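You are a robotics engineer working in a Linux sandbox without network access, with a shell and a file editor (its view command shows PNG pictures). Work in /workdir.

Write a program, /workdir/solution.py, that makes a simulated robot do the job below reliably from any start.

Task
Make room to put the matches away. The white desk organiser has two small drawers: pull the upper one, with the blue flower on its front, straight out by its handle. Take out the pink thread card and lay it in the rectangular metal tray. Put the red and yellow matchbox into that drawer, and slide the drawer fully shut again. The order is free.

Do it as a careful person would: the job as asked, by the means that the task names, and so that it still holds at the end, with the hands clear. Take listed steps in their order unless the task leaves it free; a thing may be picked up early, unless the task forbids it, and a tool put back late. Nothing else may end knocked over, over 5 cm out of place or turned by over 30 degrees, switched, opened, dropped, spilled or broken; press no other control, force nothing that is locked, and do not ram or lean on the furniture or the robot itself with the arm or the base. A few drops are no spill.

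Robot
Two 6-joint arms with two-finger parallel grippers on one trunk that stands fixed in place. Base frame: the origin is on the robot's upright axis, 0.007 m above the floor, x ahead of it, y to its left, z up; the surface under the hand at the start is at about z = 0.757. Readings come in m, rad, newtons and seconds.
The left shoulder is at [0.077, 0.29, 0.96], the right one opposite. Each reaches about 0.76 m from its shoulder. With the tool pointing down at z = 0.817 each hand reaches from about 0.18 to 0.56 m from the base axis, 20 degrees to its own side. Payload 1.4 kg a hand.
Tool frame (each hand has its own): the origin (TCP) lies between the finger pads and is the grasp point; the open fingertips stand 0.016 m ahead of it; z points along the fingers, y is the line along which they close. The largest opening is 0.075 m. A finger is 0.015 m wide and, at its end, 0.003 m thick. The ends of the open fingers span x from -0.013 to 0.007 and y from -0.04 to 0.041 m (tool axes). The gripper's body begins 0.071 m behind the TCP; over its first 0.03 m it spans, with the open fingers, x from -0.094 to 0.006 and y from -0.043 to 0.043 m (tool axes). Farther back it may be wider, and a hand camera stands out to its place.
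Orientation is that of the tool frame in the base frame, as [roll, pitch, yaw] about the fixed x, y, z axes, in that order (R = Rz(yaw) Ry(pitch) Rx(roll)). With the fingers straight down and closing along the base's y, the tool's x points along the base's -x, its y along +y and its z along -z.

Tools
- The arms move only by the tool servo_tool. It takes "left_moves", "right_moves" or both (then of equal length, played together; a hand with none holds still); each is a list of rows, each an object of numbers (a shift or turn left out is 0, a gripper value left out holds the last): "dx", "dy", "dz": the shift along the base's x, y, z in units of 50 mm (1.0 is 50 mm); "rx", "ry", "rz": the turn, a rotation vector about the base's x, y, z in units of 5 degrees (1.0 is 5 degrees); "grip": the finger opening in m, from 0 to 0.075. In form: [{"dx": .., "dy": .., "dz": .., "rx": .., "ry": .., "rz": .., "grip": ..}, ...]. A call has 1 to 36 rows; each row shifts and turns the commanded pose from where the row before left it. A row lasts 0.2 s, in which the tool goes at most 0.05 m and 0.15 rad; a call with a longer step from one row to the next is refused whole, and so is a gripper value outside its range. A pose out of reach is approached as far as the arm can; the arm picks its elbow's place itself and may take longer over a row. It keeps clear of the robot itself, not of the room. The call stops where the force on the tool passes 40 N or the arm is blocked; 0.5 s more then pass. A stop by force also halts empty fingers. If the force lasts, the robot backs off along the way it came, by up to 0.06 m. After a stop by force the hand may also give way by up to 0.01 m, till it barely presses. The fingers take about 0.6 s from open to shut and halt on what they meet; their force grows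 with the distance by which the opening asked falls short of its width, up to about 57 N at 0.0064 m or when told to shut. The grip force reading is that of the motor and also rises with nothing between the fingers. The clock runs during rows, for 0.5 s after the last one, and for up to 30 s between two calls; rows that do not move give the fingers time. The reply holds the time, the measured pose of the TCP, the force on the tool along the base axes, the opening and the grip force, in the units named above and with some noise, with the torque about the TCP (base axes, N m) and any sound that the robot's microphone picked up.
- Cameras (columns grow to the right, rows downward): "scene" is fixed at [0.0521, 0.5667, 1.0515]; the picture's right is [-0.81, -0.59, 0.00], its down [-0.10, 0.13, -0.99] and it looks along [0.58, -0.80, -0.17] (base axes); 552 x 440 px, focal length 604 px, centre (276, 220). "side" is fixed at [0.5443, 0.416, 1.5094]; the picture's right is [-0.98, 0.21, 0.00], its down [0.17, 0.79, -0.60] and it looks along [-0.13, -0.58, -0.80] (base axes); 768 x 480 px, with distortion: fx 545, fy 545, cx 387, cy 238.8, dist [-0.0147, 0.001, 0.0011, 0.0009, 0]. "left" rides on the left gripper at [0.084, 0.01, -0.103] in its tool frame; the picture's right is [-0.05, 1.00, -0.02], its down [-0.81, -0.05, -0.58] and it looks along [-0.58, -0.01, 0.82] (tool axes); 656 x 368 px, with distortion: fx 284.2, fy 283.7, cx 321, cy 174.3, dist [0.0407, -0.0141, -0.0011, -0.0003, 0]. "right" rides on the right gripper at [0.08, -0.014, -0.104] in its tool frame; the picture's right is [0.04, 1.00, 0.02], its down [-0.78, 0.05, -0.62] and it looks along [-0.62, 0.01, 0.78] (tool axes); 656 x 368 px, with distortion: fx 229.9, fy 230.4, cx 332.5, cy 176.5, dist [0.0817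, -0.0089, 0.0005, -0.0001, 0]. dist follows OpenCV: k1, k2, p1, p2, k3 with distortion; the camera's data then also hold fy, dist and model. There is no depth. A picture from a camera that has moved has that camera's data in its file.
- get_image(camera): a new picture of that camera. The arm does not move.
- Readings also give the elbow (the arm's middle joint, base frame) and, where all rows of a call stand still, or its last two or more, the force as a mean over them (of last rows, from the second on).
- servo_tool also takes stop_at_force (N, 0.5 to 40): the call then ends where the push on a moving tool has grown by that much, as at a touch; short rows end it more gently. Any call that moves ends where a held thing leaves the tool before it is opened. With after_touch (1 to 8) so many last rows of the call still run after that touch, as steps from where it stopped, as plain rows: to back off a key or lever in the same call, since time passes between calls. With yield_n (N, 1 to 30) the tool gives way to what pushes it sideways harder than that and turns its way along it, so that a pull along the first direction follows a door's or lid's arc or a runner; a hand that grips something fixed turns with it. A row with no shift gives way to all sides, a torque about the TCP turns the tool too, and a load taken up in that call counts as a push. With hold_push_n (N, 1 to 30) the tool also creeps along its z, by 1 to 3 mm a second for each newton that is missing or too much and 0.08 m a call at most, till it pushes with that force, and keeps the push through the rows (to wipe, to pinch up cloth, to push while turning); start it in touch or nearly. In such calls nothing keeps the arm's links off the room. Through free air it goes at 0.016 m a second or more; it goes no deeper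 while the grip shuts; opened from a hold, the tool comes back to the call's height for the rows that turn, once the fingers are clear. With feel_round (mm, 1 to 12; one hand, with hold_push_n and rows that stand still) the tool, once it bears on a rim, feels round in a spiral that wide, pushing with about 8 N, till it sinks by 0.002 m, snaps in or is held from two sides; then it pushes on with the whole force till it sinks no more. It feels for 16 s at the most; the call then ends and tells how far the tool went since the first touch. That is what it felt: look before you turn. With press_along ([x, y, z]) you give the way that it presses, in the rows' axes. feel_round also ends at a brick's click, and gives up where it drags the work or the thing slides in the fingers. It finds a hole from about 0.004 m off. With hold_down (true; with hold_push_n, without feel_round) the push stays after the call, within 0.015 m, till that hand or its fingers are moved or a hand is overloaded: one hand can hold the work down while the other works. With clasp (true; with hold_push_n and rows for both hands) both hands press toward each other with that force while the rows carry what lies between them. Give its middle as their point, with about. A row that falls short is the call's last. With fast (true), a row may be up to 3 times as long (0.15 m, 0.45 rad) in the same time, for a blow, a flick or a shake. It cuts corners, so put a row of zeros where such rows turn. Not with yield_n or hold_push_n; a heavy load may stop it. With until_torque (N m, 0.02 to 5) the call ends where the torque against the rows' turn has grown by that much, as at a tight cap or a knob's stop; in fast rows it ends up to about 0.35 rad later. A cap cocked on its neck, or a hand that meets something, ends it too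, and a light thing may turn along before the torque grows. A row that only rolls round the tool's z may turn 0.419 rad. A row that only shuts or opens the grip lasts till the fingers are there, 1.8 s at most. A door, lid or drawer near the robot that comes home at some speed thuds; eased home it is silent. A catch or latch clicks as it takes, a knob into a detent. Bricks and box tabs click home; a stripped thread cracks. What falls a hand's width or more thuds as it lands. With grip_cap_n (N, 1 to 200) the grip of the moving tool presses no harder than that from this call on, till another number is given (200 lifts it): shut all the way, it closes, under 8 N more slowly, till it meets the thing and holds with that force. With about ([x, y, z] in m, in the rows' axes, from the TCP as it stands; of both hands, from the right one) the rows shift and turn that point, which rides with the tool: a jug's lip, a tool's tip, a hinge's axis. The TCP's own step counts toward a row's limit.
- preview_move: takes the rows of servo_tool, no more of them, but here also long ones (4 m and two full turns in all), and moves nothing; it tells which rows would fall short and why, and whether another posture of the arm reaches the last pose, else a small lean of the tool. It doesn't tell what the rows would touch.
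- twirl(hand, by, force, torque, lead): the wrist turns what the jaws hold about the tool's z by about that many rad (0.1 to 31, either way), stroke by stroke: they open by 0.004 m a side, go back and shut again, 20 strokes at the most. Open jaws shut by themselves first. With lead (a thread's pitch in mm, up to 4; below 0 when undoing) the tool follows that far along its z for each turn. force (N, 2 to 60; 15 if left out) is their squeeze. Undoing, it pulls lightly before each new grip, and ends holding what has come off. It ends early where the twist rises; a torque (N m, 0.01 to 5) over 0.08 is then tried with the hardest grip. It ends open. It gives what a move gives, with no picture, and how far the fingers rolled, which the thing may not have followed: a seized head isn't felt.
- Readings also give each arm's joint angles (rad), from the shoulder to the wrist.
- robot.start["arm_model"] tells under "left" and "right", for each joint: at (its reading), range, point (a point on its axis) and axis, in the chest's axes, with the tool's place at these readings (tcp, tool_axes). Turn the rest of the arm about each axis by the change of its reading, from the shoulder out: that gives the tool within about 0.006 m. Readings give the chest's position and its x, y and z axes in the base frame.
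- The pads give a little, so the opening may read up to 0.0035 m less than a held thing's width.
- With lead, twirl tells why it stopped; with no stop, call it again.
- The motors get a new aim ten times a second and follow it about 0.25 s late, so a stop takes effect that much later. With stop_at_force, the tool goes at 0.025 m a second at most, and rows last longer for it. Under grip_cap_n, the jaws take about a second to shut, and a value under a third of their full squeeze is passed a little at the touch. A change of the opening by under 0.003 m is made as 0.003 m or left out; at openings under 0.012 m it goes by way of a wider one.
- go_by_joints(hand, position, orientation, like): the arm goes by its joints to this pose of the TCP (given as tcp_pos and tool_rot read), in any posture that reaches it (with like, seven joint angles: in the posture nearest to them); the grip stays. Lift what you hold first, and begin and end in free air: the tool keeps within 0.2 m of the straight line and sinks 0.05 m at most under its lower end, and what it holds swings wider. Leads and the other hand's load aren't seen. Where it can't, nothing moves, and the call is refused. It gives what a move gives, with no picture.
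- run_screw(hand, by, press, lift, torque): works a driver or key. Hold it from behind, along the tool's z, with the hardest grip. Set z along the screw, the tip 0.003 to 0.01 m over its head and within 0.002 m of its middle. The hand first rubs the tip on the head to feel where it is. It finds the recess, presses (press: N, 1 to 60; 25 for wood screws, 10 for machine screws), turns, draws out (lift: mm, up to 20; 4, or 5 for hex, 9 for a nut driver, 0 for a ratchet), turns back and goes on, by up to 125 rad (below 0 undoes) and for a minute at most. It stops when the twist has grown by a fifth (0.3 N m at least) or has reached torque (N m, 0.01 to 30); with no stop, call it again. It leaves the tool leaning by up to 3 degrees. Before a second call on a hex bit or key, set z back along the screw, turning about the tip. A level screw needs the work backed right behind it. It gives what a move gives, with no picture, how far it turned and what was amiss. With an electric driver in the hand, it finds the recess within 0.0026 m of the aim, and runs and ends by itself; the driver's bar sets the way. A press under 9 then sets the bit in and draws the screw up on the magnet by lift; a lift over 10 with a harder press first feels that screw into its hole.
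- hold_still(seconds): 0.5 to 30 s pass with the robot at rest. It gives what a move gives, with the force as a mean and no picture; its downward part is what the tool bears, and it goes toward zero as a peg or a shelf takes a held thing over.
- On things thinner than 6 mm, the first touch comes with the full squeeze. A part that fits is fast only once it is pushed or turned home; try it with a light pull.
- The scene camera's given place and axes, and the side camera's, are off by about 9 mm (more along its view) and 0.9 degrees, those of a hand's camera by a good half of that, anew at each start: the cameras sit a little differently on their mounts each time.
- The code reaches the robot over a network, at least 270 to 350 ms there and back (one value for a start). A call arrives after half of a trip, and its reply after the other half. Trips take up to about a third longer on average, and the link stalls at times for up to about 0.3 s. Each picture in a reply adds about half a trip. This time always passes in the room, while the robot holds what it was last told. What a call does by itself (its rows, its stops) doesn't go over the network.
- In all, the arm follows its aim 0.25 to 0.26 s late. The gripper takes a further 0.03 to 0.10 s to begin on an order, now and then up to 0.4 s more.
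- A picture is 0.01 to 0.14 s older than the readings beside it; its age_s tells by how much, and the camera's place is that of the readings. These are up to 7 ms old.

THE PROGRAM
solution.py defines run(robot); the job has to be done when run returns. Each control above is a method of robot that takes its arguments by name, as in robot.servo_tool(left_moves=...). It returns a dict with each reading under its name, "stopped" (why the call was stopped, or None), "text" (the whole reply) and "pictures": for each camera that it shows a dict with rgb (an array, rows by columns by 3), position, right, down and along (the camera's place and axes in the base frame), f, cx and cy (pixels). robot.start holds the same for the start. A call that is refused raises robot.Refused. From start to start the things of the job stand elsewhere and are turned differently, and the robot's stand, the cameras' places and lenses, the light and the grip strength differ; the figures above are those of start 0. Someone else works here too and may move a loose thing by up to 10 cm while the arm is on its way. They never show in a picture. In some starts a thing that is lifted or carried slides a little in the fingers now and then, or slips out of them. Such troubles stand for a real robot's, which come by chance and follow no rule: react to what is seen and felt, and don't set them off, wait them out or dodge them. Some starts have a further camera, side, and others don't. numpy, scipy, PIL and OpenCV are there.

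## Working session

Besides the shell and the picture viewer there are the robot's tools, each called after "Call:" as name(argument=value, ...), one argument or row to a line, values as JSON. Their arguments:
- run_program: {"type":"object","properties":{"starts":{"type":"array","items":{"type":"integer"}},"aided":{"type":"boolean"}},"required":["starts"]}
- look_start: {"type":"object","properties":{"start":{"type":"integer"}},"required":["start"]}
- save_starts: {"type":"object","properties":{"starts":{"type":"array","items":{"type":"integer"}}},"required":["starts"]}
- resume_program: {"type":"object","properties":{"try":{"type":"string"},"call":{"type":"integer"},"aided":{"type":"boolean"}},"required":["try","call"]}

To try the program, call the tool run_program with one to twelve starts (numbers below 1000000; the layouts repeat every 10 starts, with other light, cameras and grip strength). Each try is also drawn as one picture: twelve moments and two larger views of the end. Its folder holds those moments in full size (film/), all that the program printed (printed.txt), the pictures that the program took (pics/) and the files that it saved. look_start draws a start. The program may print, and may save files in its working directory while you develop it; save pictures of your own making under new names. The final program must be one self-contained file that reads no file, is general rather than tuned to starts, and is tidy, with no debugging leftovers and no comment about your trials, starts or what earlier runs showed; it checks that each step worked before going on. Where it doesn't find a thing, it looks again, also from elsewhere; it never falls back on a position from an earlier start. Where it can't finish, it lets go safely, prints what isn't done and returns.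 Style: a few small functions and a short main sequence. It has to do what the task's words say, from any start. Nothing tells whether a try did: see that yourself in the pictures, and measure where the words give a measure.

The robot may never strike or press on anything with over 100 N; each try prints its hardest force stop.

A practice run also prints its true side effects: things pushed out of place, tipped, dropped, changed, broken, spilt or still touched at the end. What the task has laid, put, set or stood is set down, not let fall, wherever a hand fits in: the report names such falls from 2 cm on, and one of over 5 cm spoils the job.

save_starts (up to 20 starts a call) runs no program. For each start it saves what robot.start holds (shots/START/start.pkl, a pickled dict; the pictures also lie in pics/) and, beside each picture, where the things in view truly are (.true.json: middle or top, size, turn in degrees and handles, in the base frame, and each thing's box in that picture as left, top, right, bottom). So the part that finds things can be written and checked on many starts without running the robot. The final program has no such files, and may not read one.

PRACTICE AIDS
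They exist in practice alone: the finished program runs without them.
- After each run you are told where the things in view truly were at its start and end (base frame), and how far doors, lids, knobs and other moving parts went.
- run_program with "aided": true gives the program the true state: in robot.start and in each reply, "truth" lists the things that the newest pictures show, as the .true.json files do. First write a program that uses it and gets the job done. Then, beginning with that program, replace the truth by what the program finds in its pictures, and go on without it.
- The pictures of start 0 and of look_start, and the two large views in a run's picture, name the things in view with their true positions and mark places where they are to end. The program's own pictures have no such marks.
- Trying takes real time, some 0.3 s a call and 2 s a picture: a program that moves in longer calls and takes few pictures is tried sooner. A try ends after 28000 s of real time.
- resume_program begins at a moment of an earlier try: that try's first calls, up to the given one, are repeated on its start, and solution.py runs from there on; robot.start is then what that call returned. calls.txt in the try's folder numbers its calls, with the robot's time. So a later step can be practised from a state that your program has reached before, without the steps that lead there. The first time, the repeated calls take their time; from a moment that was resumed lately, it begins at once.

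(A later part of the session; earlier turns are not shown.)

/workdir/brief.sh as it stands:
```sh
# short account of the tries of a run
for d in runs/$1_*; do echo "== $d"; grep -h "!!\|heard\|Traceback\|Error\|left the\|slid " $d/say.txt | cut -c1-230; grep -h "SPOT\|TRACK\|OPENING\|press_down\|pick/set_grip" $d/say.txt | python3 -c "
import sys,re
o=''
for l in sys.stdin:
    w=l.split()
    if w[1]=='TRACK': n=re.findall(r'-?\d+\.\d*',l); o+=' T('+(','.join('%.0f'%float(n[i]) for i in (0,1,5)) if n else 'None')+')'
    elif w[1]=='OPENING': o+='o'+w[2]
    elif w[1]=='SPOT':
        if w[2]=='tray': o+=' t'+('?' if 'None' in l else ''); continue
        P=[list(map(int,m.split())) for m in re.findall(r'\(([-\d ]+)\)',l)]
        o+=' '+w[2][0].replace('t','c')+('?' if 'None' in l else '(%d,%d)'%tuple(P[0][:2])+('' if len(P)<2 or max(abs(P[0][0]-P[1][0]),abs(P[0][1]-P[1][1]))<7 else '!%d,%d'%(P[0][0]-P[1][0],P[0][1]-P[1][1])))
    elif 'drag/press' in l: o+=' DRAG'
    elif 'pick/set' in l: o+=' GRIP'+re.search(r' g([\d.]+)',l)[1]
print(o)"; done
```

View /workdir/runs/018_start30/film.png

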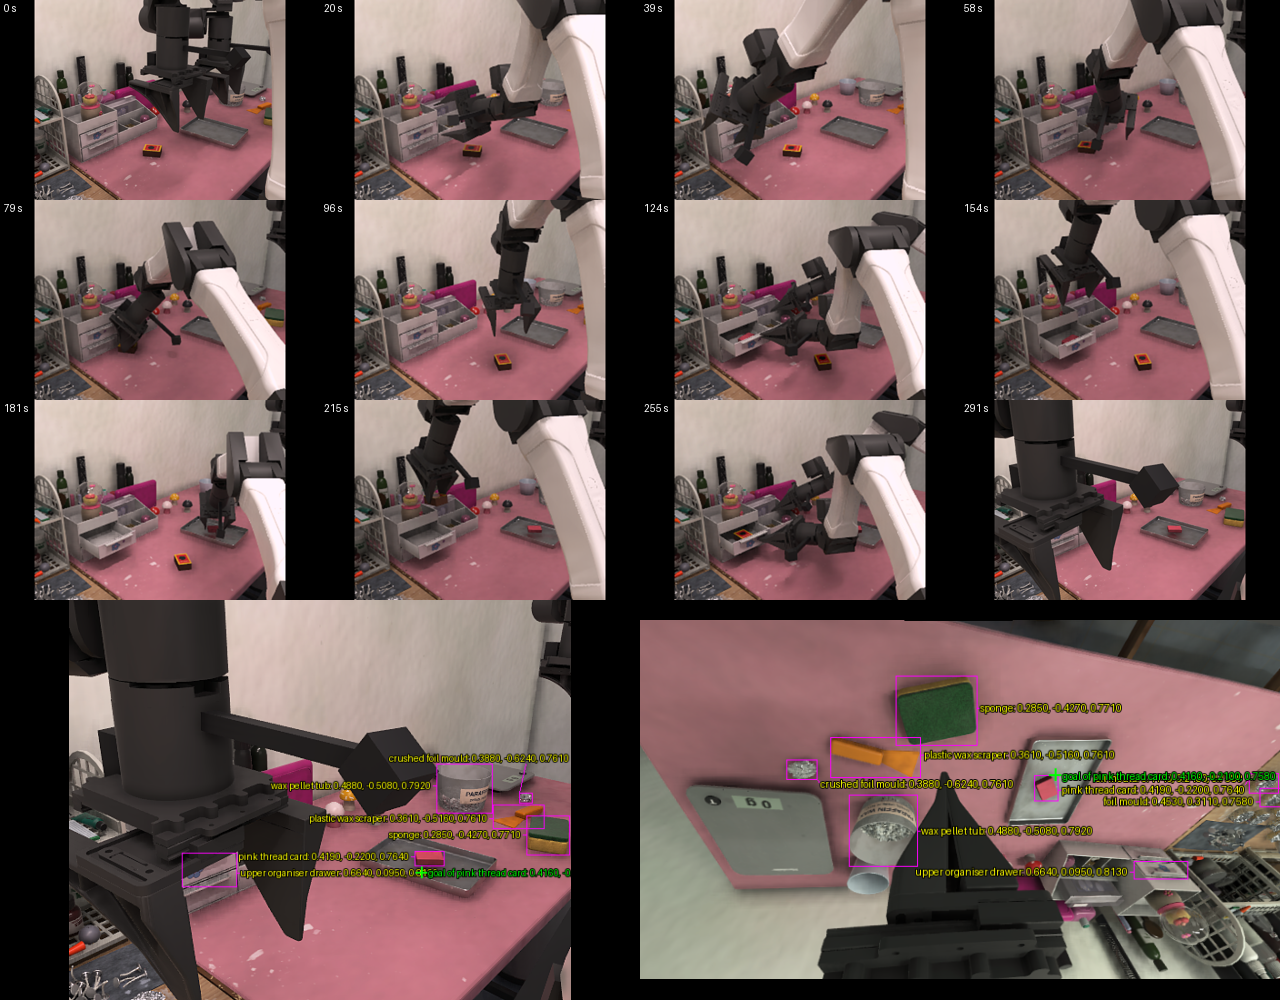

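Call:
run_program(
  starts=[31,32,33,34,35,36,37,38,39,40,41,43],
  aided=true,
)

```text
start 31: the program ran to its end; ended at 276 s after 150 calls; force stops 0; side effects: none; picture: runs/019_start31/film.png
truly, at the start (base frame, m): upper organiser drawer middle [0.626, 0.163, 0.824], slid to 0.0 (shut 0.0, open 0.085); pink thread card middle [0.619, 0.156, 0.823], turned -78.0 degrees; candle tray top [0.463, -0.059, 0.769], turned 1.0 degrees; matchbox middle [0.453, 0.159, 0.775], turned -131.0 degrees; foil mould middle [0.269, 0.313, 0.768], turned 95.0 degrees; foil mould middle [0.387, 0.298, 0.768], turned -64.0 degrees; foil mould middle [0.362, 0.359, 0.768], turned -124.0 degrees; cooling tray middle [0.463, -0.059, 0.773], turned 1.0 degrees; foil mould middle [0.438, 0.337, 0.768], turned 137.0 degrees; foil mould middle [0.384, 0.43, 0.768], turned -70.0 degrees; foil mould middle [0.459, 0.374, 0.768], turned 18.0 degrees; tabbed wick middle [0.51, 0.302, 0.766], turned 153.0 degrees; foil mould middle [0.428, 0.415, 0.768], turned 54.0 degrees; wax-filled foil mould middle [0.325, 0.459, 0.768], turned 92.0 degrees; tabbed wick middle [0.524, 0.3, 0.768], turned -9.0 degrees; tabbed wick middle [0.518, 0.311, 0.766], turned 40.0 degrees
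truly, at the end (base frame, m): upper organiser drawer middle [0.626, 0.161, 0.824], slid to 0.0 (shut 0.0, open 0.085); pink thread card middle [0.464, -0.067, 0.775], turned -131.0 degrees; candle tray top [0.463, -0.059, 0.769], turned 1.0 degrees; matchbox middle [0.618, 0.161, 0.827], turned -91.0 degrees; sponge middle [0.296, -0.403, 0.781]; wax-filled foil mould middle [0.325, 0.459, 0.768], turned 92.0 degrees; foil mould middle [0.362, 0.359, 0.768], turned -124.0 degrees; plastic wax scraper middle [0.379, -0.486, 0.772], turned 79.0 degrees; foil mould middle [0.384, 0.43, 0.768], turned -70.0 degrees; foil mould middle [0.363, 0.476, 0.768], turned 127.0 degrees; foil mould middle [0.387, 0.298, 0.768], turned -64.0 degrees; foil mould middle [0.428, 0.415, 0.768], turned 54.0 degrees; foil mould middle [0.417, 0.455, 0.768], turned -88.0 degrees; foil mould middle [0.379, 0.522, 0.768], turned 144.0 degrees; foil mould middle [0.438, 0.337, 0.768], turned 137.0 degrees; foil mould middle [0.41, 0.496, 0.768], turned -136.0 degrees
truly, parts that move: upper organiser drawer slides from 0 (shut) to 85 (open) mm: 0 at the start, 0 to 83.7 on the way, 0 at the end; lower organiser drawer slides from 0 (shut) to 85 (open) mm: 0 at the start, 0 to 0 on the way, 0 at the end
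done

start 32: the program ran to its end; ended at 78 s after 43 calls; force stops 0; side effects: none; picture: runs/019_start32/film.png
truly, at the start (base frame, m): upper organiser drawer middle [0.626, 0.283, 0.814], slid to 0.0 (shut 0.0, open 0.085); candle tray top [0.342, -0.023, 0.759], turned 135.0 degrees; matchbox middle [0.424, 0.167, 0.765], turned 161.0 degrees; upper organiser drawer top [0.632, 0.283, 0.805], turned -84.0 degrees; cooling tray middle [0.342, -0.023, 0.763], turned 135.0 degrees; foil mould middle [0.276, 0.354, 0.758], turned 52.0 degrees; foil mould middle [0.378, 0.366, 0.758], turned -70.0 degrees; foil mould middle [0.327, 0.443, 0.758], turned -162.0 degrees; foil mould middle [0.422, 0.431, 0.758], turned 146.0 degrees; super glue tube middle [0.593, 0.436, 0.909], turned 4.0 degrees; foil mould middle [0.426, 0.482, 0.758], turned 25.0 degrees; glass scent bottle middle [0.588, 0.493, 0.937], turned -78.0 degrees; epoxy sachet middle [0.608, 0.417, 0.905], turned 5.0 degrees; tabbed wick middle [0.485, 0.417, 0.756], turned 160.0 degrees; foil mould middle [0.345, 0.529, 0.758], turned -63.0 degrees; foil mould middle [0.39, 0.519, 0.758], turned 61.0 degrees
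truly, at the end (base frame, m): upper organiser drawer middle [0.626, 0.283, 0.814], slid to 0.0 (shut 0.0, open 0.085); candle tray top [0.342, -0.023, 0.759], turned 135.0 degrees; matchbox middle [0.424, 0.167, 0.765], turned 161.0 degrees; upper organiser drawer top [0.632, 0.283, 0.805], turned -84.0 degrees; foil mould middle [0.276, 0.354, 0.758], turned 52.0 degrees; foil mould middle [0.327, 0.443, 0.758], turned -162.0 degrees; foil mould middle [0.378, 0.366, 0.758], turned -70.0 degrees; wax-filled foil mould middle [0.282, 0.55, 0.758], turned 99.0 degrees; sponge middle [0.357, -0.309, 0.771]; foil mould middle [0.345, 0.529, 0.758], turned -63.0 degrees; foil mould middle [0.422, 0.431, 0.758], turned 146.0 degrees; foil mould middle [0.39, 0.519, 0.758], turned 61.0 degrees; foil mould middle [0.426, 0.482, 0.758], turned 25.0 degrees; foil mould middle [0.318, 0.572, 0.758], turned 134.0 degrees; foil mould middle [0.374, 0.557, 0.758], turned -81.0 degrees; plastic wax scraper middle [0.449, -0.381, 0.762], turned 86.0 degrees
truly, parts that move: upper organiser drawer slides from 0 (shut) to 85 (open) mm: 0 at the start, 0 to 0 on the way, 0 at the end; lower organiser drawer slides from 0 (shut) to 85 (open) mm: 0 at the start, 0 to 0 on the way, 0 at the end
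Stopped, as the drawer is not to be seen. Not done: open drawer, lay card in tray, put matchbox in drawer, shut drawer, lay card in tray

start 33: the program ran to its end; ended at 262 s after 139 calls; force stops 0; side effects: none; picture: runs/019_start33/film.png
truly, at the start (base frame, m): upper organiser drawer middle [0.65, 0.144, 0.832], slid to 0.0 (shut 0.0, open 0.085); candle tray top [0.486, -0.186, 0.777], turned 168.0 degrees; matchbox middle [0.295, -0.037, 0.783], turned -29.0 degrees; steel spoon middle [0.26, 0.484, 0.778], turned -89.0 degrees; hot plate knob middle [0.24, 0.611, 0.801], turned to 0.0 degrees (shut 0.0, open 240.0); wax pan middle [0.309, 0.699, 0.868], turned 105.0 degrees; wax-filled foil mould middle [0.344, 0.441, 0.776], turned 94.0 degrees; foil mould middle [0.381, 0.459, 0.776], turned 129.0 degrees; hot plate middle [0.322, 0.643, 0.803], turned -87.0 degrees; foil mould middle [0.395, 0.506, 0.776], turned 146.0 degrees; foil mould middle [0.404, 0.414, 0.776], turned -68.0 degrees; cooling tray middle [0.486, -0.186, 0.781], turned 168.0 degrees; foil mould middle [0.428, 0.48, 0.776], turned -134.0 degrees; foil mould middle [0.436, 0.44, 0.776], turned -86.0 degrees; square felt mat middle [0.331, 0.645, 0.77], its own corners [[0.236, 0.736, 0.77], [0.241, 0.549, 0.77], [0.424, 0.554, 0.77], [0.419, 0.741, 0.77]], 100% lying open; foil mould middle [0.449, 0.4, 0.776], turned 56.0 degrees
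truly, at the end (base frame, m): upper organiser drawer middle [0.651, 0.142, 0.832], slid to 0.0 (shut 0.0, open 0.085); pink thread card middle [0.492, -0.198, 0.783], turned -133.0 degrees; candle tray top [0.486, -0.186, 0.777], turned 168.0 degrees; matchbox middle [0.64, 0.142, 0.835], turned 2.0 degrees; upper organiser drawer top [0.657, 0.142, 0.823], turned -87.0 degrees; sponge middle [0.345, -0.422, 0.79]; wax-filled foil mould middle [0.344, 0.441, 0.776], turned 94.0 degrees; steel spoon middle [0.26, 0.484, 0.778], turned -89.0 degrees; foil mould middle [0.358, 0.276, 0.776], turned 45.0 degrees; foil mould middle [0.381, 0.459, 0.776], turned 129.0 degrees; foil mould middle [0.404, 0.414, 0.776], turned -68.0 degrees; foil mould middle [0.425, 0.325, 0.776], turned -94.0 degrees; foil mould middle [0.436, 0.44, 0.776], turned -86.0 degrees; foil mould middle [0.395, 0.506, 0.776], turned 146.0 degrees; foil mould middle [0.449, 0.4, 0.776], turned 56.0 degrees; plastic wax scraper middle [0.431, -0.502, 0.78], turned 81.0 degrees
truly, parts that move: upper organiser drawer slides from 0 (shut) to 85 (open) mm: 0 at the start, 0 to 83.2 on the way, 0 at the end; hot plate knob turns from 0 (shut) to 240 (open) degrees: 0 at the start, 0 to 0 on the way, 0 at the end; lower organiser drawer slides from 0 (shut) to 85 (open) mm: 0 at the start, 0 to 0 on the way, 0 at the end
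done

start 34: the program ran to its end; ended at 291 s after 152 calls; force stops 0; side effects: none; picture: runs/019_start34/film.png
truly, at the start (base frame, m): upper organiser drawer middle [0.632, 0.221, 0.826], slid to 0.0 (shut 0.0, open 0.085); pink thread card middle [0.625, 0.214, 0.825], turned -74.0 degrees; candle tray top [0.439, -0.071, 0.772], turned -135.0 degrees; matchbox middle [0.445, 0.17, 0.778], turned -166.0 degrees; upper organiser drawer top [0.638, 0.222, 0.817], turned -86.0 degrees; foil mould middle [0.313, 0.365, 0.771], turned 70.0 degrees; foil mould middle [0.408, 0.329, 0.771], turned -80.0 degrees; cooling tray middle [0.439, -0.071, 0.776], turned -135.0 degrees; foil mould middle [0.383, 0.408, 0.771], turned -110.0 degrees; foil mould middle [0.428, 0.392, 0.771], turned 142.0 degrees; tabbed wick middle [0.503, 0.363, 0.769], turned 159.0 degrees; foil mould middle [0.446, 0.43, 0.771], turned 23.0 degrees; tabbed wick middle [0.516, 0.363, 0.77], turned -4.0 degrees; flower snow globe middle [0.623, 0.217, 0.917], turned -86.0 degrees; tabbed wick middle [0.509, 0.373, 0.769], turned 45.0 degrees; foil mould middle [0.366, 0.479, 0.771], turned -65.0 degrees
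truly, at the end (base frame, m): upper organiser drawer middle [0.63, 0.219, 0.826], slid to 0.0 (shut 0.0, open 0.085); pink thread card middle [0.446, -0.081, 0.778], turned -135.0 degrees; candle tray top [0.439, -0.072, 0.772], turned -135.0 degrees; matchbox middle [0.62, 0.219, 0.829], turned -177.0 degrees; foil mould middle [0.313, 0.365, 0.771], turned 70.0 degrees; sponge middle [0.353, -0.359, 0.784]; foil mould middle [0.408, 0.329, 0.771], turned -80.0 degrees; foil mould middle [0.428, 0.392, 0.771], turned 142.0 degrees; plastic wax scraper middle [0.443, -0.434, 0.775], turned 84.0 degrees; tabbed wick middle [0.501, 0.402, 0.777], turned 1.0 degrees; tabbed wick middle [0.505, 0.418, 0.768], turned 99.0 degrees; tabbed wick middle [0.503, 0.363, 0.769], turned 159.0 degrees; tabbed wick middle [0.509, 0.373, 0.769], turned 45.0 degrees; tabbed wick middle [0.501, 0.45, 0.768], turned -161.0 degrees; tabbed wick middle [0.519, 0.403, 0.768], turned 32.0 degrees; tabbed wick middle [0.516, 0.363, 0.77], turned -4.0 degrees
truly, parts that move: upper organiser drawer slides from 0 (shut) to 85 (open) mm: 0 at the start, 0 to 83 on the way, 0 at the end; lower organiser drawer slides from 0 (shut) to 85 (open) mm: 0 at the start, 0 to 0 on the way, 0 at the end
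done

start 35: the program ran to its end; ended at 263 s after 137 calls; force stops 0; side effects: none; picture: runs/019_start35/film.png
truly, at the start (base frame, m): upper organiser drawer middle [0.644, 0.192, 0.814], slid to 0.0 (shut 0.0, open 0.085); candle tray top [0.302, -0.053, 0.759], turned -173.0 degrees; matchbox middle [0.313, 0.181, 0.765], turned -176.0 degrees; cooling tray middle [0.302, -0.053, 0.763], turned -173.0 degrees; foil mould middle [0.379, 0.336, 0.758], turned -53.0 degrees; foil mould middle [0.297, 0.321, 0.758], turned 5.0 degrees; foil mould middle [0.406, 0.383, 0.758], turned -69.0 degrees; foil mould middle [0.467, 0.371, 0.758], turned 111.0 degrees; foil mould middle [0.4, 0.465, 0.758], turned -80.0 degrees; foil mould middle [0.45, 0.457, 0.758], turned 53.0 degrees; foil mould middle [0.481, 0.415, 0.758], turned 17.0 degrees; wax-filled foil mould middle [0.348, 0.503, 0.758], turned 91.0 degrees; foil mould middle [0.386, 0.519, 0.758], turned 126.0 degrees; foil mould middle [0.44, 0.497, 0.758], turned -89.0 degrees; tabbed wick middle [0.53, 0.343, 0.756], turned 152.0 degrees; tabbed wick middle [0.532, 0.381, 0.765], turned -6.0 degrees
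truly, at the end (base frame, m): upper organiser drawer middle [0.647, 0.19, 0.814], slid to 0.0 (shut 0.0, open 0.085); pink thread card middle [0.307, -0.054, 0.765], turned -145.0 degrees; candle tray top [0.303, -0.054, 0.759], turned -173.0 degrees; matchbox middle [0.639, 0.191, 0.817], turned 175.0 degrees; sponge middle [0.303, -0.359, 0.771]; foil mould middle [0.297, 0.321, 0.758], turned 5.0 degrees; plastic wax scraper middle [0.384, -0.443, 0.762], turned 78.0 degrees; foil mould middle [0.379, 0.336, 0.758], turned -53.0 degrees; wax-filled foil mould middle [0.348, 0.503, 0.758], turned 91.0 degrees; foil mould middle [0.406, 0.383, 0.758], turned -69.0 degrees; foil mould middle [0.4, 0.465, 0.758], turned -80.0 degrees; steel spoon middle [0.266, 0.551, 0.76], turned -92.0 degrees; foil mould middle [0.386, 0.519, 0.758], turned 126.0 degrees; crushed foil mould middle [0.418, -0.549, 0.762], turned -67.0 degrees; foil mould middle [0.45, 0.457, 0.758], turned 53.0 degrees; foil mould middle [0.467, 0.371, 0.758], turned 111.0 degrees
truly, parts that move: upper organiser drawer slides from 0 (shut) to 85 (open) mm: 0 at the start, 0 to 84.4 on the way, 0 at the end; lower organiser drawer slides from 0 (shut) to 85 (open) mm: 0 at the start, 0 to 0 on the way, 0 at the end
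done

start 36: the program ran to its end; ended at 245 s after 134 calls; force stops 0; side effects: none; picture: runs/019_start36/film.png
truly, at the start (base frame, m): upper organiser drawer middle [0.623, 0.213, 0.83], slid to 0.0 (shut 0.0, open 0.085); pink thread card middle [0.616, 0.206, 0.829], turned -73.0 degrees; candle tray top [0.428, -0.037, 0.776], turned -21.0 degrees; matchbox middle [0.318, 0.17, 0.782], turned 79.0 degrees; foil mould middle [0.396, 0.309, 0.775], turned -60.0 degrees; foil mould middle [0.277, 0.359, 0.775], turned 57.0 degrees; foil mould middle [0.349, 0.38, 0.775], turned -166.0 degrees; foil mould middle [0.415, 0.386, 0.775], turned 142.0 degrees; cooling tray middle [0.428, -0.037, 0.78], turned -21.0 degrees; tabbed wick middle [0.491, 0.358, 0.773], turned 159.0 degrees; foil mould middle [0.347, 0.453, 0.775], turned -64.0 degrees; foil mould middle [0.433, 0.424, 0.775], turned 23.0 degrees; tabbed wick middle [0.504, 0.357, 0.775], turned -4.0 degrees; tabbed wick middle [0.497, 0.367, 0.773], turned 45.0 degrees; tabbed wick middle [0.489, 0.396, 0.782], turned 1.0 degrees; foil mould middle [0.399, 0.462, 0.775], turned 60.0 degrees
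truly, at the end (base frame, m): upper organiser drawer middle [0.624, 0.212, 0.83], slid to 0.0 (shut 0.0, open 0.085); pink thread card middle [0.43, -0.046, 0.782], turned -133.0 degrees; candle tray top [0.428, -0.037, 0.776], turned -21.0 degrees; matchbox middle [0.616, 0.21, 0.833], turned 95.0 degrees; foil mould middle [0.277, 0.359, 0.775], turned 57.0 degrees; sponge middle [0.342, -0.365, 0.788]; foil mould middle [0.349, 0.38, 0.775], turned -166.0 degrees; wax-filled foil mould middle [0.292, 0.497, 0.775], turned 97.0 degrees; foil mould middle [0.347, 0.453, 0.775], turned -64.0 degrees; foil mould middle [0.328, 0.517, 0.775], turned 133.0 degrees; steel spoon middle [0.205, 0.535, 0.777], turned -85.0 degrees; foil mould middle [0.396, 0.309, 0.775], turned -60.0 degrees; foil mould middle [0.415, 0.386, 0.775], turned 142.0 degrees; foil mould middle [0.399, 0.462, 0.775], turned 60.0 degrees; foil mould middle [0.384, 0.501, 0.775], turned -83.0 degrees; plastic wax scraper middle [0.432, -0.439, 0.779], turned 84.0 degrees
truly, parts that move: upper organiser drawer slides from 0 (shut) to 85 (open) mm: 0 at the start, 0 to 83.9 on the way, 0 at the end; lower organiser drawer slides from 0 (shut) to 85 (open) mm: 0 at the start, 0 to 0 on the way, 0 at the end
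done

start 37: the program ran to its end; ended at 244 s after 128 calls; force stops 0; side effects: none; picture: runs/019_start37/film.png
truly, at the start (base frame, m): upper organiser drawer middle [0.661, 0.172, 0.832], slid to 0.0 (shut 0.0, open 0.085); pink thread card middle [0.654, 0.165, 0.831], turned -77.0 degrees; candle tray top [0.356, -0.064, 0.778], turned -96.0 degrees; matchbox middle [0.38, 0.19, 0.784], turned -19.0 degrees; upper organiser drawer top [0.667, 0.173, 0.823], turned -89.0 degrees; cooling tray middle [0.356, -0.064, 0.782], turned -96.0 degrees; foil mould middle [0.313, 0.325, 0.777], turned 26.0 degrees; foil mould middle [0.392, 0.329, 0.777], turned -101.0 degrees; foil mould middle [0.466, 0.305, 0.777], turned -149.0 degrees; foil mould middle [0.414, 0.395, 0.777], turned -66.0 degrees; foil mould middle [0.464, 0.347, 0.777], turned 138.0 degrees; wax-filled foil mould middle [0.348, 0.465, 0.777], turned 93.0 degrees; foil mould middle [0.484, 0.384, 0.777], turned 20.0 degrees; foil mould middle [0.452, 0.425, 0.777], turned 56.0 degrees; tabbed wick middle [0.537, 0.314, 0.775], turned 155.0 degrees; foil mould middle [0.385, 0.484, 0.777], turned 129.0 degrees
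truly, at the end (base frame, m): upper organiser drawer middle [0.659, 0.169, 0.832], slid to 0.0 (shut 0.0, open 0.085); pink thread card middle [0.358, -0.072, 0.784], turned -141.0 degrees; candle tray top [0.356, -0.065, 0.778], turned -96.0 degrees; matchbox middle [0.651, 0.168, 0.835], turned -2.0 degrees; sponge middle [0.344, -0.397, 0.79]; foil mould middle [0.313, 0.325, 0.777], turned 26.0 degrees; wax-filled foil mould middle [0.348, 0.465, 0.777], turned 93.0 degrees; steel spoon middle [0.264, 0.509, 0.779], turned -89.0 degrees; foil mould middle [0.392, 0.329, 0.777], turned -101.0 degrees; plastic wax scraper middle [0.43, -0.478, 0.781], turned 81.0 degrees; foil mould middle [0.414, 0.395, 0.777], turned -66.0 degrees; foil mould middle [0.385, 0.484, 0.777], turned 129.0 degrees; foil mould middle [0.452, 0.425, 0.777], turned 56.0 degrees; foil mould middle [0.44, 0.464, 0.777], turned -86.0 degrees; foil mould middle [0.399, 0.531, 0.777], turned 146.0 degrees; foil mould middle [0.464, 0.347, 0.777], turned 138.0 degrees
truly, parts that move: upper organiser drawer slides from 0 (shut) to 85 (open) mm: 0 at the start, 0 to 84.7 on the way, 0 at the end; lower organiser drawer slides from 0 (shut) to 85 (open) mm: 0 at the start, 0 to 0 on the way, 0 at the end
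done

start 38: the program ran to its end; ended at 257 s after 128 calls; force stops 0; side effects: none; picture: runs/019_start38/film.png
truly, at the start (base frame, m): upper organiser drawer middle [0.6, 0.236, 0.828], slid to 0.0 (shut 0.0, open 0.085); pink thread card middle [0.593, 0.229, 0.827], turned -74.0 degrees; candle tray top [0.323, -0.058, 0.773], turned -150.0 degrees; matchbox middle [0.363, 0.219, 0.779], turned -65.0 degrees; foil mould middle [0.356, 0.332, 0.772], turned -85.0 degrees; cooling tray middle [0.323, -0.058, 0.777], turned -150.0 degrees; foil mould middle [0.329, 0.384, 0.772], turned -136.0 degrees; foil mould middle [0.398, 0.386, 0.772], turned 169.0 degrees; foil mould middle [0.253, 0.382, 0.772], turned 24.0 degrees; foil mould middle [0.31, 0.455, 0.772], turned -60.0 degrees; tabbed wick middle [0.468, 0.385, 0.771], turned 159.0 degrees; foil mould middle [0.41, 0.451, 0.772], turned 24.0 degrees; tabbed wick middle [0.481, 0.384, 0.772], turned -3.0 degrees; tabbed wick middle [0.474, 0.394, 0.771], turned 46.0 degrees; tabbed wick middle [0.465, 0.423, 0.779], turned 1.0 degrees; foil mould middle [0.375, 0.489, 0.772], turned 60.0 degrees
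truly, at the end (base frame, m): upper organiser drawer middle [0.598, 0.232, 0.828], slid to 0.0 (shut 0.0, open 0.085); pink thread card middle [0.329, -0.071, 0.779], turned -142.0 degrees; candle tray top [0.322, -0.061, 0.773], turned -150.0 degrees; matchbox middle [0.587, 0.232, 0.831], turned 1.0 degrees; foil mould middle [0.253, 0.382, 0.772], turned 24.0 degrees; foil mould middle [0.329, 0.384, 0.772], turned -136.0 degrees; foil mould middle [0.31, 0.455, 0.772], turned -60.0 degrees; sponge middle [0.328, -0.339, 0.786]; foil mould middle [0.356, 0.332, 0.772], turned -85.0 degrees; wax-filled foil mould middle [0.268, 0.522, 0.772], turned 98.0 degrees; foil mould middle [0.398, 0.386, 0.772], turned 169.0 degrees; foil mould middle [0.375, 0.489, 0.772], turned 60.0 degrees; foil mould middle [0.303, 0.543, 0.772], turned 133.0 degrees; plastic wax scraper middle [0.419, -0.413, 0.776], turned 85.0 degrees; foil mould middle [0.41, 0.451, 0.772], turned 24.0 degrees; foil mould middle [0.36, 0.527, 0.772], turned -82.0 degrees
truly, parts that move: upper organiser drawer slides from 0 (shut) to 85 (open) mm: 0 at the start, 0 to 80.3 on the way, 0 at the end; lower organiser drawer slides from 0 (shut) to 85 (open) mm: 0 at the start, 0 to 0 on the way, 0 at the end
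done

start 39: the program ran to its end; ended at 267 s after 136 calls; force stops 0; side effects: none; picture: runs/019_start39/film.png
truly, at the start (base frame, m): upper organiser drawer middle [0.67, 0.213, 0.831], slid to 0.0 (shut 0.0, open 0.085); pink thread card middle [0.663, 0.206, 0.83], turned -77.0 degrees; candle tray top [0.484, 0.058, 0.776], turned -128.0 degrees; matchbox middle [0.32, 0.188, 0.782], turned 106.0 degrees; foil mould middle [0.343, 0.365, 0.775], turned 102.0 degrees; foil mould middle [0.407, 0.36, 0.775], turned -84.0 degrees; foil mould middle [0.465, 0.319, 0.775], turned -114.0 degrees; foil mould middle [0.399, 0.45, 0.775], turned -26.0 degrees; foil mould middle [0.471, 0.392, 0.775], turned 138.0 degrees; wax-filled foil mould middle [0.355, 0.51, 0.775], turned 93.0 degrees; cooling tray middle [0.484, 0.058, 0.78], turned -128.0 degrees; foil mould middle [0.459, 0.469, 0.775], turned 56.0 degrees; foil mould middle [0.491, 0.429, 0.775], turned 19.0 degrees; foil mould middle [0.392, 0.529, 0.775], turned 129.0 degrees; foil mould middle [0.447, 0.509, 0.775], turned -87.0 degrees; tabbed wick middle [0.544, 0.359, 0.773], turned 155.0 degrees
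truly, at the end (base frame, m): upper organiser drawer middle [0.673, 0.209, 0.831], slid to 0.0 (shut 0.0, open 0.085); pink thread card middle [0.489, 0.053, 0.782], turned -122.0 degrees; candle tray top [0.484, 0.058, 0.776], turned -128.0 degrees; matchbox middle [0.668, 0.209, 0.834], turned 178.0 degrees; foil mould middle [0.343, 0.365, 0.775], turned 102.0 degrees; sponge middle [0.348, -0.352, 0.788]; foil mould middle [0.407, 0.36, 0.775], turned -84.0 degrees; wax-filled foil mould middle [0.355, 0.51, 0.775], turned 93.0 degrees; foil mould middle [0.399, 0.45, 0.775], turned -26.0 degrees; steel spoon middle [0.271, 0.555, 0.777], turned -89.0 degrees; plastic wax scraper middle [0.433, -0.433, 0.779], turned 80.0 degrees; foil mould middle [0.392, 0.529, 0.775], turned 129.0 degrees; foil mould middle [0.471, 0.392, 0.775], turned 138.0 degrees; foil mould middle [0.465, 0.319, 0.775], turned -114.0 degrees; foil mould middle [0.459, 0.469, 0.775], turned 56.0 degrees; foil mould middle [0.447, 0.509, 0.775], turned -87.0 degrees
truly, parts that move: upper organiser drawer slides from 0 (shut) to 85 (open) mm: 0 at the start, 0 to 82.6 on the way, 0 at the end; lower organiser drawer slides from 0 (shut) to 85 (open) mm: 0 at the start, 0 to 0 on the way, 0 at the end
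done

start 40: the program ran to its end; ended at 295 s after 158 calls; force stops 0; side effects: none; picture: runs/019_start40/film.png
truly, at the start (base frame, m): upper organiser drawer middle [0.665, 0.098, 0.83], slid to 0.0 (shut 0.0, open 0.085); pink thread card middle [0.657, 0.092, 0.829], turned -84.0 degrees; candle tray top [0.416, -0.21, 0.775], turned 1.0 degrees; matchbox middle [0.499, 0.013, 0.781], turned -62.0 degrees; upper organiser drawer top [0.67, 0.097, 0.821], turned -96.0 degrees; foil mould middle [0.414, 0.243, 0.774], turned -75.0 degrees; cooling tray middle [0.416, -0.21, 0.779], turned 1.0 degrees; foil mould middle [0.359, 0.288, 0.774], turned 34.0 degrees; foil mould middle [0.453, 0.311, 0.774], turned -111.0 degrees; foil mould middle [0.507, 0.28, 0.774], turned 157.0 degrees; tabbed wick middle [0.56, 0.258, 0.773], turned 148.0 degrees; foil mould middle [0.515, 0.334, 0.774], turned 13.0 degrees; tabbed wick middle [0.573, 0.255, 0.774], turned -14.0 degrees; pink lip balm pot middle [0.627, -0.106, 0.794], turned -96.0 degrees; foil mould middle [0.445, 0.396, 0.774], turned -75.0 degrees; tabbed wick middle [0.568, 0.266, 0.773], turned 35.0 degrees
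truly, at the end (base frame, m): upper organiser drawer middle [0.667, 0.095, 0.83], slid to 0.0 (shut 0.0, open 0.085); pink thread card middle [0.42, -0.218, 0.781], turned -146.0 degrees; candle tray top [0.416, -0.21, 0.775], turned 1.0 degrees; matchbox middle [0.661, 0.098, 0.833], turned -98.0 degrees; upper organiser drawer top [0.673, 0.095, 0.821], turned -98.0 degrees; sponge middle [0.285, -0.427, 0.788]; foil mould middle [0.359, 0.288, 0.774], turned 34.0 degrees; steel spoon middle [0.311, 0.483, 0.776], turned -95.0 degrees; plastic wax scraper middle [0.361, -0.516, 0.778], turned 74.0 degrees; wax-filled foil mould middle [0.389, 0.43, 0.774], turned 87.0 degrees; foil mould middle [0.428, 0.444, 0.774], turned 122.0 degrees; foil mould middle [0.414, 0.243, 0.774], turned -75.0 degrees; crushed foil mould middle [0.388, -0.624, 0.778], turned -71.0 degrees; wax pellet tub middle [0.488, -0.509, 0.809], turned -96.0 degrees; wax pan middle [0.385, 0.691, 0.866], turned 98.0 degrees; foil mould middle [0.507, 0.28, 0.774], turned 157.0 degrees
truly, parts that move: upper organiser drawer slides from 0 (shut) to 85 (open) mm: 0 at the start, 0 to 84 on the way, 0 at the end; lower organiser drawer slides from 0 (shut) to 85 (open) mm: 0 at the start, 0 to 0 on the way, 0 at the end
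done

start 41: the program ran to its end; ended at 283 s after 150 calls; force stops 0; side effects: none; picture: runs/019_start41/film.png
truly, at the start (base frame, m): upper organiser drawer middle [0.626, 0.163, 0.817], slid to 0.0 (shut 0.0, open 0.085); pink thread card middle [0.619, 0.156, 0.816], turned -78.0 degrees; candle tray top [0.463, -0.059, 0.763], turned 1.0 degrees; matchbox middle [0.453, 0.16, 0.769], turned -131.0 degrees; foil mould middle [0.387, 0.298, 0.762], turned -64.0 degrees; foil mould middle [0.362, 0.36, 0.762], turned -124.0 degrees; foil mould middle [0.438, 0.338, 0.762], turned 137.0 degrees; foil mould middle [0.459, 0.374, 0.762], turned 18.0 degrees; foil mould middle [0.269, 0.313, 0.762], turned 95.0 degrees; foil mould middle [0.428, 0.415, 0.762], turned 54.0 degrees; foil mould middle [0.384, 0.43, 0.762], turned -70.0 degrees; tabbed wick middle [0.51, 0.302, 0.76], turned 153.0 degrees; tabbed wick middle [0.512, 0.341, 0.768], turned -5.0 degrees; tabbed wick middle [0.517, 0.311, 0.76], turned 40.0 degrees; tabbed wick middle [0.517, 0.357, 0.759], turned 94.0 degrees; tabbed wick middle [0.505, 0.372, 0.76], turned 24.0 degrees
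truly, at the end (base frame, m): upper organiser drawer middle [0.627, 0.161, 0.817], slid to 0.0 (shut 0.0, open 0.085); pink thread card middle [0.458, -0.065, 0.769], turned -132.0 degrees; candle tray top [0.463, -0.059, 0.763], turned 1.0 degrees; matchbox middle [0.616, 0.161, 0.82], turned -92.0 degrees; sponge middle [0.296, -0.403, 0.775]; foil mould middle [0.269, 0.313, 0.762], turned 95.0 degrees; wax-filled foil mould middle [0.325, 0.459, 0.762], turned 92.0 degrees; foil mould middle [0.362, 0.36, 0.762], turned -124.0 degrees; steel spoon middle [0.242, 0.505, 0.764], turned -91.0 degrees; plastic wax scraper middle [0.379, -0.486, 0.766], turned 79.0 degrees; foil mould middle [0.384, 0.43, 0.762], turned -70.0 degrees; foil mould middle [0.363, 0.476, 0.762], turned 127.0 degrees; foil mould middle [0.387, 0.298, 0.762], turned -64.0 degrees; foil mould middle [0.428, 0.415, 0.762], turned 54.0 degrees; foil mould middle [0.417, 0.455, 0.762], turned -88.0 degrees; foil mould middle [0.379, 0.523, 0.762], turned 144.0 degrees
truly, parts that move: upper organiser drawer slides from 0 (shut) to 85 (open) mm: 0 at the start, 0 to 85 on the way, 0 at the end; lower organiser drawer slides from 0 (shut) to 85 (open) mm: 0 at the start, 0 to 0 on the way, 0 at the end
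done

start 43: the program ran to its end; ended at 261 s after 142 calls; force stops 0; side effects: none; picture: runs/019_start43/film.png
truly, at the start (base frame, m): upper organiser drawer middle [0.65, 0.144, 0.826], slid to 0.0 (shut 0.0, open 0.085); pink thread card middle [0.643, 0.136, 0.825], turned -74.0 degrees; candle tray top [0.486, -0.186, 0.772], turned 168.0 degrees; matchbox middle [0.295, -0.037, 0.778], turned -29.0 degrees; foil mould middle [0.358, 0.276, 0.771], turned 45.0 degrees; foil mould middle [0.461, 0.247, 0.771], turned -106.0 degrees; foil mould middle [0.425, 0.325, 0.771], turned -94.0 degrees; foil mould middle [0.477, 0.313, 0.771], turned 113.0 degrees; foil mould middle [0.404, 0.414, 0.771], turned -68.0 degrees; foil mould middle [0.481, 0.361, 0.771], turned 20.0 degrees; tabbed wick middle [0.534, 0.291, 0.769], turned 155.0 degrees; foil mould middle [0.449, 0.401, 0.771], turned 56.0 degrees; wax-filled foil mould middle [0.344, 0.441, 0.771], turned 94.0 degrees; tabbed wick middle [0.548, 0.289, 0.77], turned -7.0 degrees; tabbed wick middle [0.541, 0.3, 0.769], turned 42.0 degrees; tabbed wick middle [0.534, 0.329, 0.777], turned -3.0 degrees
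truly, at the end (base frame, m): upper organiser drawer middle [0.649, 0.141, 0.826], slid to 0.0 (shut 0.0, open 0.085); pink thread card middle [0.498, -0.203, 0.778], turned -139.0 degrees; candle tray top [0.486, -0.186, 0.772], turned 168.0 degrees; matchbox middle [0.639, 0.142, 0.829], turned 3.0 degrees; sponge middle [0.345, -0.422, 0.784]; wax-filled foil mould middle [0.344, 0.441, 0.771], turned 94.0 degrees; steel spoon middle [0.26, 0.484, 0.773], turned -89.0 degrees; foil mould middle [0.358, 0.276, 0.771], turned 45.0 degrees; foil mould middle [0.381, 0.46, 0.771], turned 129.0 degrees; foil mould middle [0.404, 0.414, 0.771], turned -68.0 degrees; foil mould middle [0.425, 0.325, 0.771], turned -94.0 degrees; foil mould middle [0.395, 0.506, 0.771], turned 146.0 degrees; plastic wax scraper middle [0.431, -0.502, 0.775], turned 81.0 degrees; foil mould middle [0.428, 0.481, 0.771], turned -134.0 degrees; hot plate knob middle [0.24, 0.611, 0.796], turned to 0.0 degrees (shut 0.0, open 240.0); foil mould middle [0.461, 0.247, 0.771], turned -106.0 degrees
truly, parts that move: upper organiser drawer slides from 0 (shut) to 85 (open) mm: 0 at the start, 0 to 83.8 on the way, 0 at the end; lower organiser drawer slides from 0 (shut) to 85 (open) mm: 0 at the start, 0 to 0 on the way, 0 at the end; hot plate knob turns from 0 (shut) to 240 (open) degrees: 0 at the start, 0 to 0 on the way, 0 at the end
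done
```

```bash
cd /workdir && sh brief.sh 019
```

```text
== runs/019_start31
137 L push/ease t245 tip (1 -15 65) lag (4 3 -11) F (-8 1 5) g0.0 0.7   heard: thud
 t t m(-126,-6) m(-126,-4) m(-126,-4) m(-122,-3) GRIP34.8 m(-201,-82) T(-1,-0,0)o-2.5 T(-0,-0,-0)o84.0 t T(0,0,-0)o84.5 c(-44,-7) c(-44,-7) GRIP44.2 t c(-104,-235) T(0,-1,0)o83.0 T(-0,1,-0)o84.0 m(-200,-83) m(-197,-82) GRIP34.8 T(0,0,0)o84.0 T(0,-0,-0)o84.5 m(-42,-1) T(-0,-1,0)o83.5 T(1,-0,-0)o-2.0 t c(-103,-234)!7,-4
== runs/019_start32
 t t m? m? T(None) m? m(-164,-96) m(-160,-99) T(None) T(None) T(None)
== runs/019_start33
 t? t t m(-318,-154) m(-319,-155) T(1,1,0)o-0.5 T(-1,-0,-0)o84.5 t T(-0,-0,-0)o85.0 c(-45,-6) c(-44,-8) GRIP45.8 t c(-120,-341)!7,-11 T(0,0,0)o84.0 T(0,-0,-0)o84.5 m(-319,-157) m(-317,-160) GRIP49.9 T(-0,0,0)o84.0 T(0,-0,-0)o84.5 m(-47,0) T(0,0,0)o84.5 T(2,-1,-1)o-0.5 t c(-120,-340)!6,-9
== runs/019_start34
139 L push/ease t258 tip (-0 -14 62) lag (7 -6 -9) F (-9 2 6) g0.0 0.7   heard: thud
 t t m(-142,-39) m(-143,-39) m(-143,-39) m(-144,-41) GRIP49.7 m(-228,-125) T(-0,-0,-0)o-0.5 T(-1,-0,-0)o84.0 t T(0,0,0)oNone c(-44,-7) c(-45,-8) GRIP44.3 t c(-147,-299)!6,-9 T(0,-1,-0)o83.5 T(-0,0,-0)oNone m(-227,-128) m(-225,-126) GRIP49.7 T(-0,0,0)oNone T(0,-0,-0)o81.5 m(-45,0) T(-1,-0,0)o84.5 T(-0,-1,-1)o-0.5 t c(-142,-301)!7,-10
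== runs/019_start35
124 L push/ease t230 tip (2 -14 65) lag (6 4 -11) F (-8 2 5) g0.0 16.7   heard: thud
 t t m(-282,-32) m(-284,-33) T(-1,0,0)o-1.5 T(-0,-1,0)o85.0 t T(0,0,-0)o86.0 c(-45,-7) c(-45,-8) GRIP44.5 t c(-268,-275)!4,-10 T(-0,-0,0)o84.5 T(-0,0,-0)o85.0 m(-283,-33) m(-282,-34) GRIP49.7 T(0,-0,0)o85.0 T(0,0,-0)o85.5 m(-44,1) T(-0,-0,0)o85.0 T(3,-0,-1)o-1.5 t c(-268,-277)!1,-7
== runs/019_start36
121 L push/ease t215 tip (1 -15 66) lag (7 1 -12) F (-7 2 3) g0.0 0.5   heard: thud
 t t m(-259,-17) m(-258,-19) T(-1,-0,-0)o-1.0 T(-1,-1,-0)o84.5 t T(1,0,-0)o84.5 c(-46,-7) c(-44,-6) GRIP44.4 t c(-162,-249)!3,-10 T(-0,-0,0)o84.0 T(1,0,-0)o84.0 m(-261,-19) m(-258,-20) GRIP34.8 T(0,0,-0)o84.0 T(-0,0,0)o83.5 m(-43,-1) T(-0,-1,0)o84.5 T(2,-0,-0)o-0.5 t c(-163,-249)!3,-9
== runs/019_start37
115 L push/ease t212 tip (-1 -15 64) lag (8 3 -11) F (-8 2 4) g0.0 0.4   heard: thud
 t t m(-232,21) m(-232,20) T(-1,1,-0)o-0.5 T(-2,-2,-1)o85.5 t T(-0,0,-0)o86.0 c(-45,-7) c(-43,-7) GRIP44.3 t c(-249,-252)!1,-10 T(0,-0,0)o85.0 T(-1,0,0)o85.5 m(-228,16) m(-228,17) GRIP49.7 T(0,0,-0)o85.5 T(0,0,-0)o86.0 m(-46,0) T(-0,-0,0)o85.0 T(-0,-1,-2)o-1.0 t c(-243,-257)!3,-10
== runs/019_start38
115 L push/ease t224 tip (2 -14 66) lag (3 -1 -10) F (-9 1 6) g0.0 11.4   heard: thud
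 t t m(-188,-2) m(-188,-2) T(-1,0,-0)o-1.0 T(-5,-2,0)o81.0 t T(0,0,-0)oNone c(-40,-6) c(-40,-7) GRIP45.0 t c(-235,-295)!5,-11 T(-0,-0,0)o80.5 T(0,0,-0)oNone m(-182,0) m(-181,2) GRIP49.9 T(-0,0,0)oNone T(0,-0,-0)oNone m(-44,0) T(-0,-1,0)o81.5 T(3,0,-2)o-0.5 t c(-228,-303)!3,-11
== runs/019_start39
 t t m? m? T(0,-0,-0)o-0.5 m? m? m(-305,-20) m(-305,-21) T(1,-0,-0)o-1.5 T(-2,-1,-0)o83.0 t T(-0,0,0)o83.5 c(-43,-6) c(-45,-7) GRIP44.5 t c(-128,-161) T(1,-1,-0)o82.5 T(-1,1,0)o83.0 m(-304,-21) m(-299,-16) GRIP49.6 T(0,-0,-0)o83.0 T(0,-0,-0)o84.0 m(-41,0) T(1,-1,-0)o84.0 T(3,-0,-2)o-1.5 t c(-128,-167)!3,-7
== runs/019_start40
 t t m(-104,-102) m(-107,-100) m(-107,-100) m(-44,-39) m(-44,-39) m(-37,-41) m(-38,-41) GRIP34.8 m(-199,-119) T(1,2,0)o-2.0 T(-1,-1,-0)o84.5 t T(1,0,-0)o85.5 c(-47,-7) c(-46,-8) GRIP44.4 t c(-152,-350)!6,-9 T(-1,-0,0)o84.0 T(1,0,-0)o85.0 m(-201,-120) m(-202,-120) GRIP34.8 T(0,-0,0)o85.0 T(-0,0,0)o85.0 m(-42,1) T(-1,-0,0)o84.5 T(4,-0,-1)o-1.0 t c(-150,-351)!4,-8
== runs/019_start41
137 L push/ease t251 tip (2 -14 66) lag (8 3 -10) F (-8 2 5) g0.0 0.5   heard: thud
 t t m(-127,-5) m(-123,-5) m(-124,-5) m(-122,-3) GRIP34.8 m(-199,-86) T(-1,-0,0)o-1.0 T(-2,-0,-0)o85.5 t T(0,0,-0)o86.0 c(-45,-7) c(-45,-8) GRIP44.4 t c(-108,-234) T(-0,-1,0)o85.0 T(0,0,-0)o86.0 m(-197,-87) m(-196,-85) GRIP34.8 T(-0,-0,0)o86.0 T(-0,0,-0)o86.0 m(-45,-1) T(0,-0,-0)o85.5 T(2,0,-1)o-1.0 t c(-104,-237)!7,-6
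== runs/019_start43
 t? t t m(-318,-154) m(-319,-155) T(0,1,0)o-1.0 T(-2,-1,-0)o85.0 t T(0,1,-0)o85.0 c(-47,-7) c(-46,-8) GRIP44.4 t c(-113,-348)!7,-12 T(-0,-0,0)o84.5 T(0,-0,-0)o85.0 m(-318,-157) m(-314,-159) GRIP49.9 T(-0,0,-0)o84.5 T(0,-0,0)o85.0 m(-45,1) T(-0,-0,-0)o84.5 T(1,-0,-1)o-1.0 t c(-108,-353)!7,-15
```

```bash
cd /workdir && cat runs/019_start32/say.txt | cut -c1-200; ls runs/019_start32/pics; cat mont.py; cat t11.py
```

```text
1 R get_bearings/park t4 tip (233 -452 223) lag (1 2 2) F (-3 2 -3) g75.0 0.0  
2 L get_bearings/survey t7 tip (404 169 169) lag (0 0 -4) F (-1 1 2) g75.0 0.1  
3 ORG 0.83
5 L get_bearings/study t13 tip (-105 -0 146) lag (-0 0 -1) F (-1 -1 -0) g75.0 0.1  
6 ORG 0.79
7 L get_bearings/study t15 tip (-102 9 106) lag (-3 0 -6) F (2 -1 3) g75.0 0.0  
8 ORG 0.75
9 L get_bearings/study t18 tip (-100 4 124) lag (0 -0 4) F (-0 0 0) g75.0 0.2  
10 ORG 0.73
11 L get_bearings/study t21 tip (-85 -4 113) lag (-2 0 -3) F (1 -0 5) g75.0 0.2  
12 ORG 0.79
CAL O [0.5577 0.2663 0.758 ] 4.5 dq [-0.  -0.5  0.8  3.2 -3.2  1.2] mount [-5.9 -2.9 -5.8  0.4  0.3  0.7] [0.31, 0.39, 0.47, 0.48]
13 L get_bearings t24 tip (-114 126 143) lag (3 -0 6) F (1 -1 -5) g75.0 0.1  
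15 R get_bearings/study t30 tip (-129 -198 166) lag (2 1 -2) F (-8 -8 -3) g75.0 0.1  
16 ORG 0.68
17 R get_bearings/study t32 tip (-77 -159 149) lag (2 2 -4) F (2 2 1) g75.0 0.0  
18 ORG 0.73
19 R get_bearings/study t35 tip (-78 -153 154) lag (1 -1 2) F (4 4 0) g75.0 0.0  
20 ORG 0.75
CAL O [0.588 0.283 0.763] 5.4 dq [ 0.   0.1 -0.  -2.5  0.7  0.5] mount [  1.9   4.  -10.7   1.7  -0.6   0.1] [0.37, 0.4, 0.42]
21 R get_bearings/park t41 tip (-421 -695 220) lag (-0 -1 2) F (-2 3 -1) g75.0 0.0  
22 L find/look_at t44 tip (-251 -34 125) lag (1 -3 -0) F (-3 3 -0) g75.0 0.1  
23 SPOT tray (-264 -282 4) 128 h16 q0.00 true (-263 -276 8) 129 tilt 0
24 L find/look_at t48 tip (-293 -234 130) lag (-1 -3 -1) F (-2 3 1) g75.0 0.0  
25 SPOT tray (-252 -278 4) 136 h16 q0.00 true (-263 -276 8) 129 tilt 0
26 L find/look_at t51 tip (-250 -36 124) lag (-0 -2 1) F (2 -2 0) g75.0 0.2  
27 SPOT matchbox None q2.50 true (-162 -95 10) 65 tilt 0
28 L find/look_at t55 tip (-218 -211 127) lag (0 0 -2) F (-1 2 -1) g75.0 0.1  
29 SPOT matchbox None q2.50 true (-162 -95 10) 65 tilt 0
30 L find/look_at t58 tip (-83 -0 181) lag (1 1 -2) F (-7 0 -3) g75.0 0.0  
31 TRACK None
31 SPOT matchbox None q2.50 true (-162 -95 10) 65 tilt 0
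32 L find/look_at t62 tip (-149 -96 125) lag (-0 0 -0) F (-7 3 -2) g75.0 0.0  
33 SPOT matchbox (-164 -96 0) 66 h20 q0.39 true (-162 -95 10) 65 tilt 0
34 L find/look_at t64 tip (-212 -71 121) lag (-1 0 5) F (1 -1 -1) g75.0 0.1  
35 SPOT matchbox (-160 -99 0) 68 h20 q2.14 true (-162 -95 10) 65 tilt 0
36 L slide_drawer/inspect_drawer t67 tip (-107 1 146) lag (2 -1 -2) F (-5 0 -1) g75.0 0.2  
37 TRACK None
38 L slide_drawer/inspect_drawer t70 tip (-126 -39 154) lag (1 -1 -0) F (-4 1 -1) g75.0 0.1  
39 TRACK None
40 L slide_drawer/inspect_drawer t73 tip (-127 20 123) lag (1 -0 1) F (-6 0 -1) g75.0 0.1  
41 TRACK None
42 L withdraw/park t77 tip (-314 136 224) lag (0 2 3) F (-1 -2 -3) g75.0 0.0  
43 R withdraw/park t78 tip (-421 -695 220) lag (0 -2 2) F (-2 2 -1) g75.0 0.1  
000_left.json
000_left.png
000_right.json
000_right.png
000_scene.json
000_scene.png
000_side.json
000_side.png
004_left.json
004_left.png
005_left.json
005_left.png
008_left.json
008_left.png
010_left.json
010_left.png
013_left.json
013_left.png
015_left.json
015_left.png
018_right.json
018_right.png
021_right.json
021_right.png
023_right.json
023_right.png
025_right.json
025_right.png
030_left.json
030_left.png
033_left.json
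033_left.png
035_left.json
035_left.png
038_left.json
038_left.png
040_left.json
040_left.png
043_left.json
043_left.png
045_left.json
045_left.png
048_left.json
048_left.png
050_left.json
050_left.png
053_left.json
053_left.png
import cv2,sys,numpy as np
def mont(files,out,cols=2,scale=1.0,labels=None):
    ims=[cv2.imread(f) if isinstance(f,str) else f for f in files]
    ims=[cv2.resize(i,None,fx=scale,fy=scale,interpolation=cv2.INTER_CUBIC if scale>1 else cv2.INTER_AREA) for i in ims]
    h=max(i.shape[0] for i in ims);w=max(i.shape[1] for i in ims)
    rows=(len(ims)+cols-1)//cols
    M=np.zeros((rows*h,cols*w,3),np.uint8)
    for k,i in enumerate(ims):
        i=i.copy()
        lab=labels[k] if labels else (files[k][-34:] if isinstance(files[k],str) else str(k))
        cv2.putText(i,lab,(3,14),0,0.45,(0,255,255),1)
        M[k//cols*h:k//cols*h+i.shape[0],k%cols*w:k%cols*w+i.shape[1]]=i
    cv2.imwrite(out,M)
if __name__=='__main__':
    mont(sys.argv[4:],sys.argv[1],int(sys.argv[2]),float(sys.argv[3]))
from off import *
ds=sys.argv[1:] or OLD+sorted(glob.glob('runs/009*')+glob.glob('runs/010*'))
for d in ds:
    arm,V=(oldviews if d in OLD else views)(d); o=d[5:]
    for i,v in enumerate(V):
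        if d not in OLD and 'look_at' not in v.tag and 'pick' not in v.tag: continue
        for name,th in (('matchbox',MATCHBOX),('pink thread card',CARD)):
            b=spot(v,th)
            if b:
                p,y=true(v.tr,name) if name in v.tr else (np.zeros(3),0); e=(b.foot-p)[:2]*1000
                o+=f'|{i}{name[0]}{"D" if b.foot[2] else ""}{"H" if "pick" in v.tag else ""} q{v.least*1000:.1f}{"" if b.size[2]==min(b.size) else " SIDE"} {e[0]:.0f},{e[1]:.0f},{(b.yaw-y)%180-90:.0f}'
    print(o)
```

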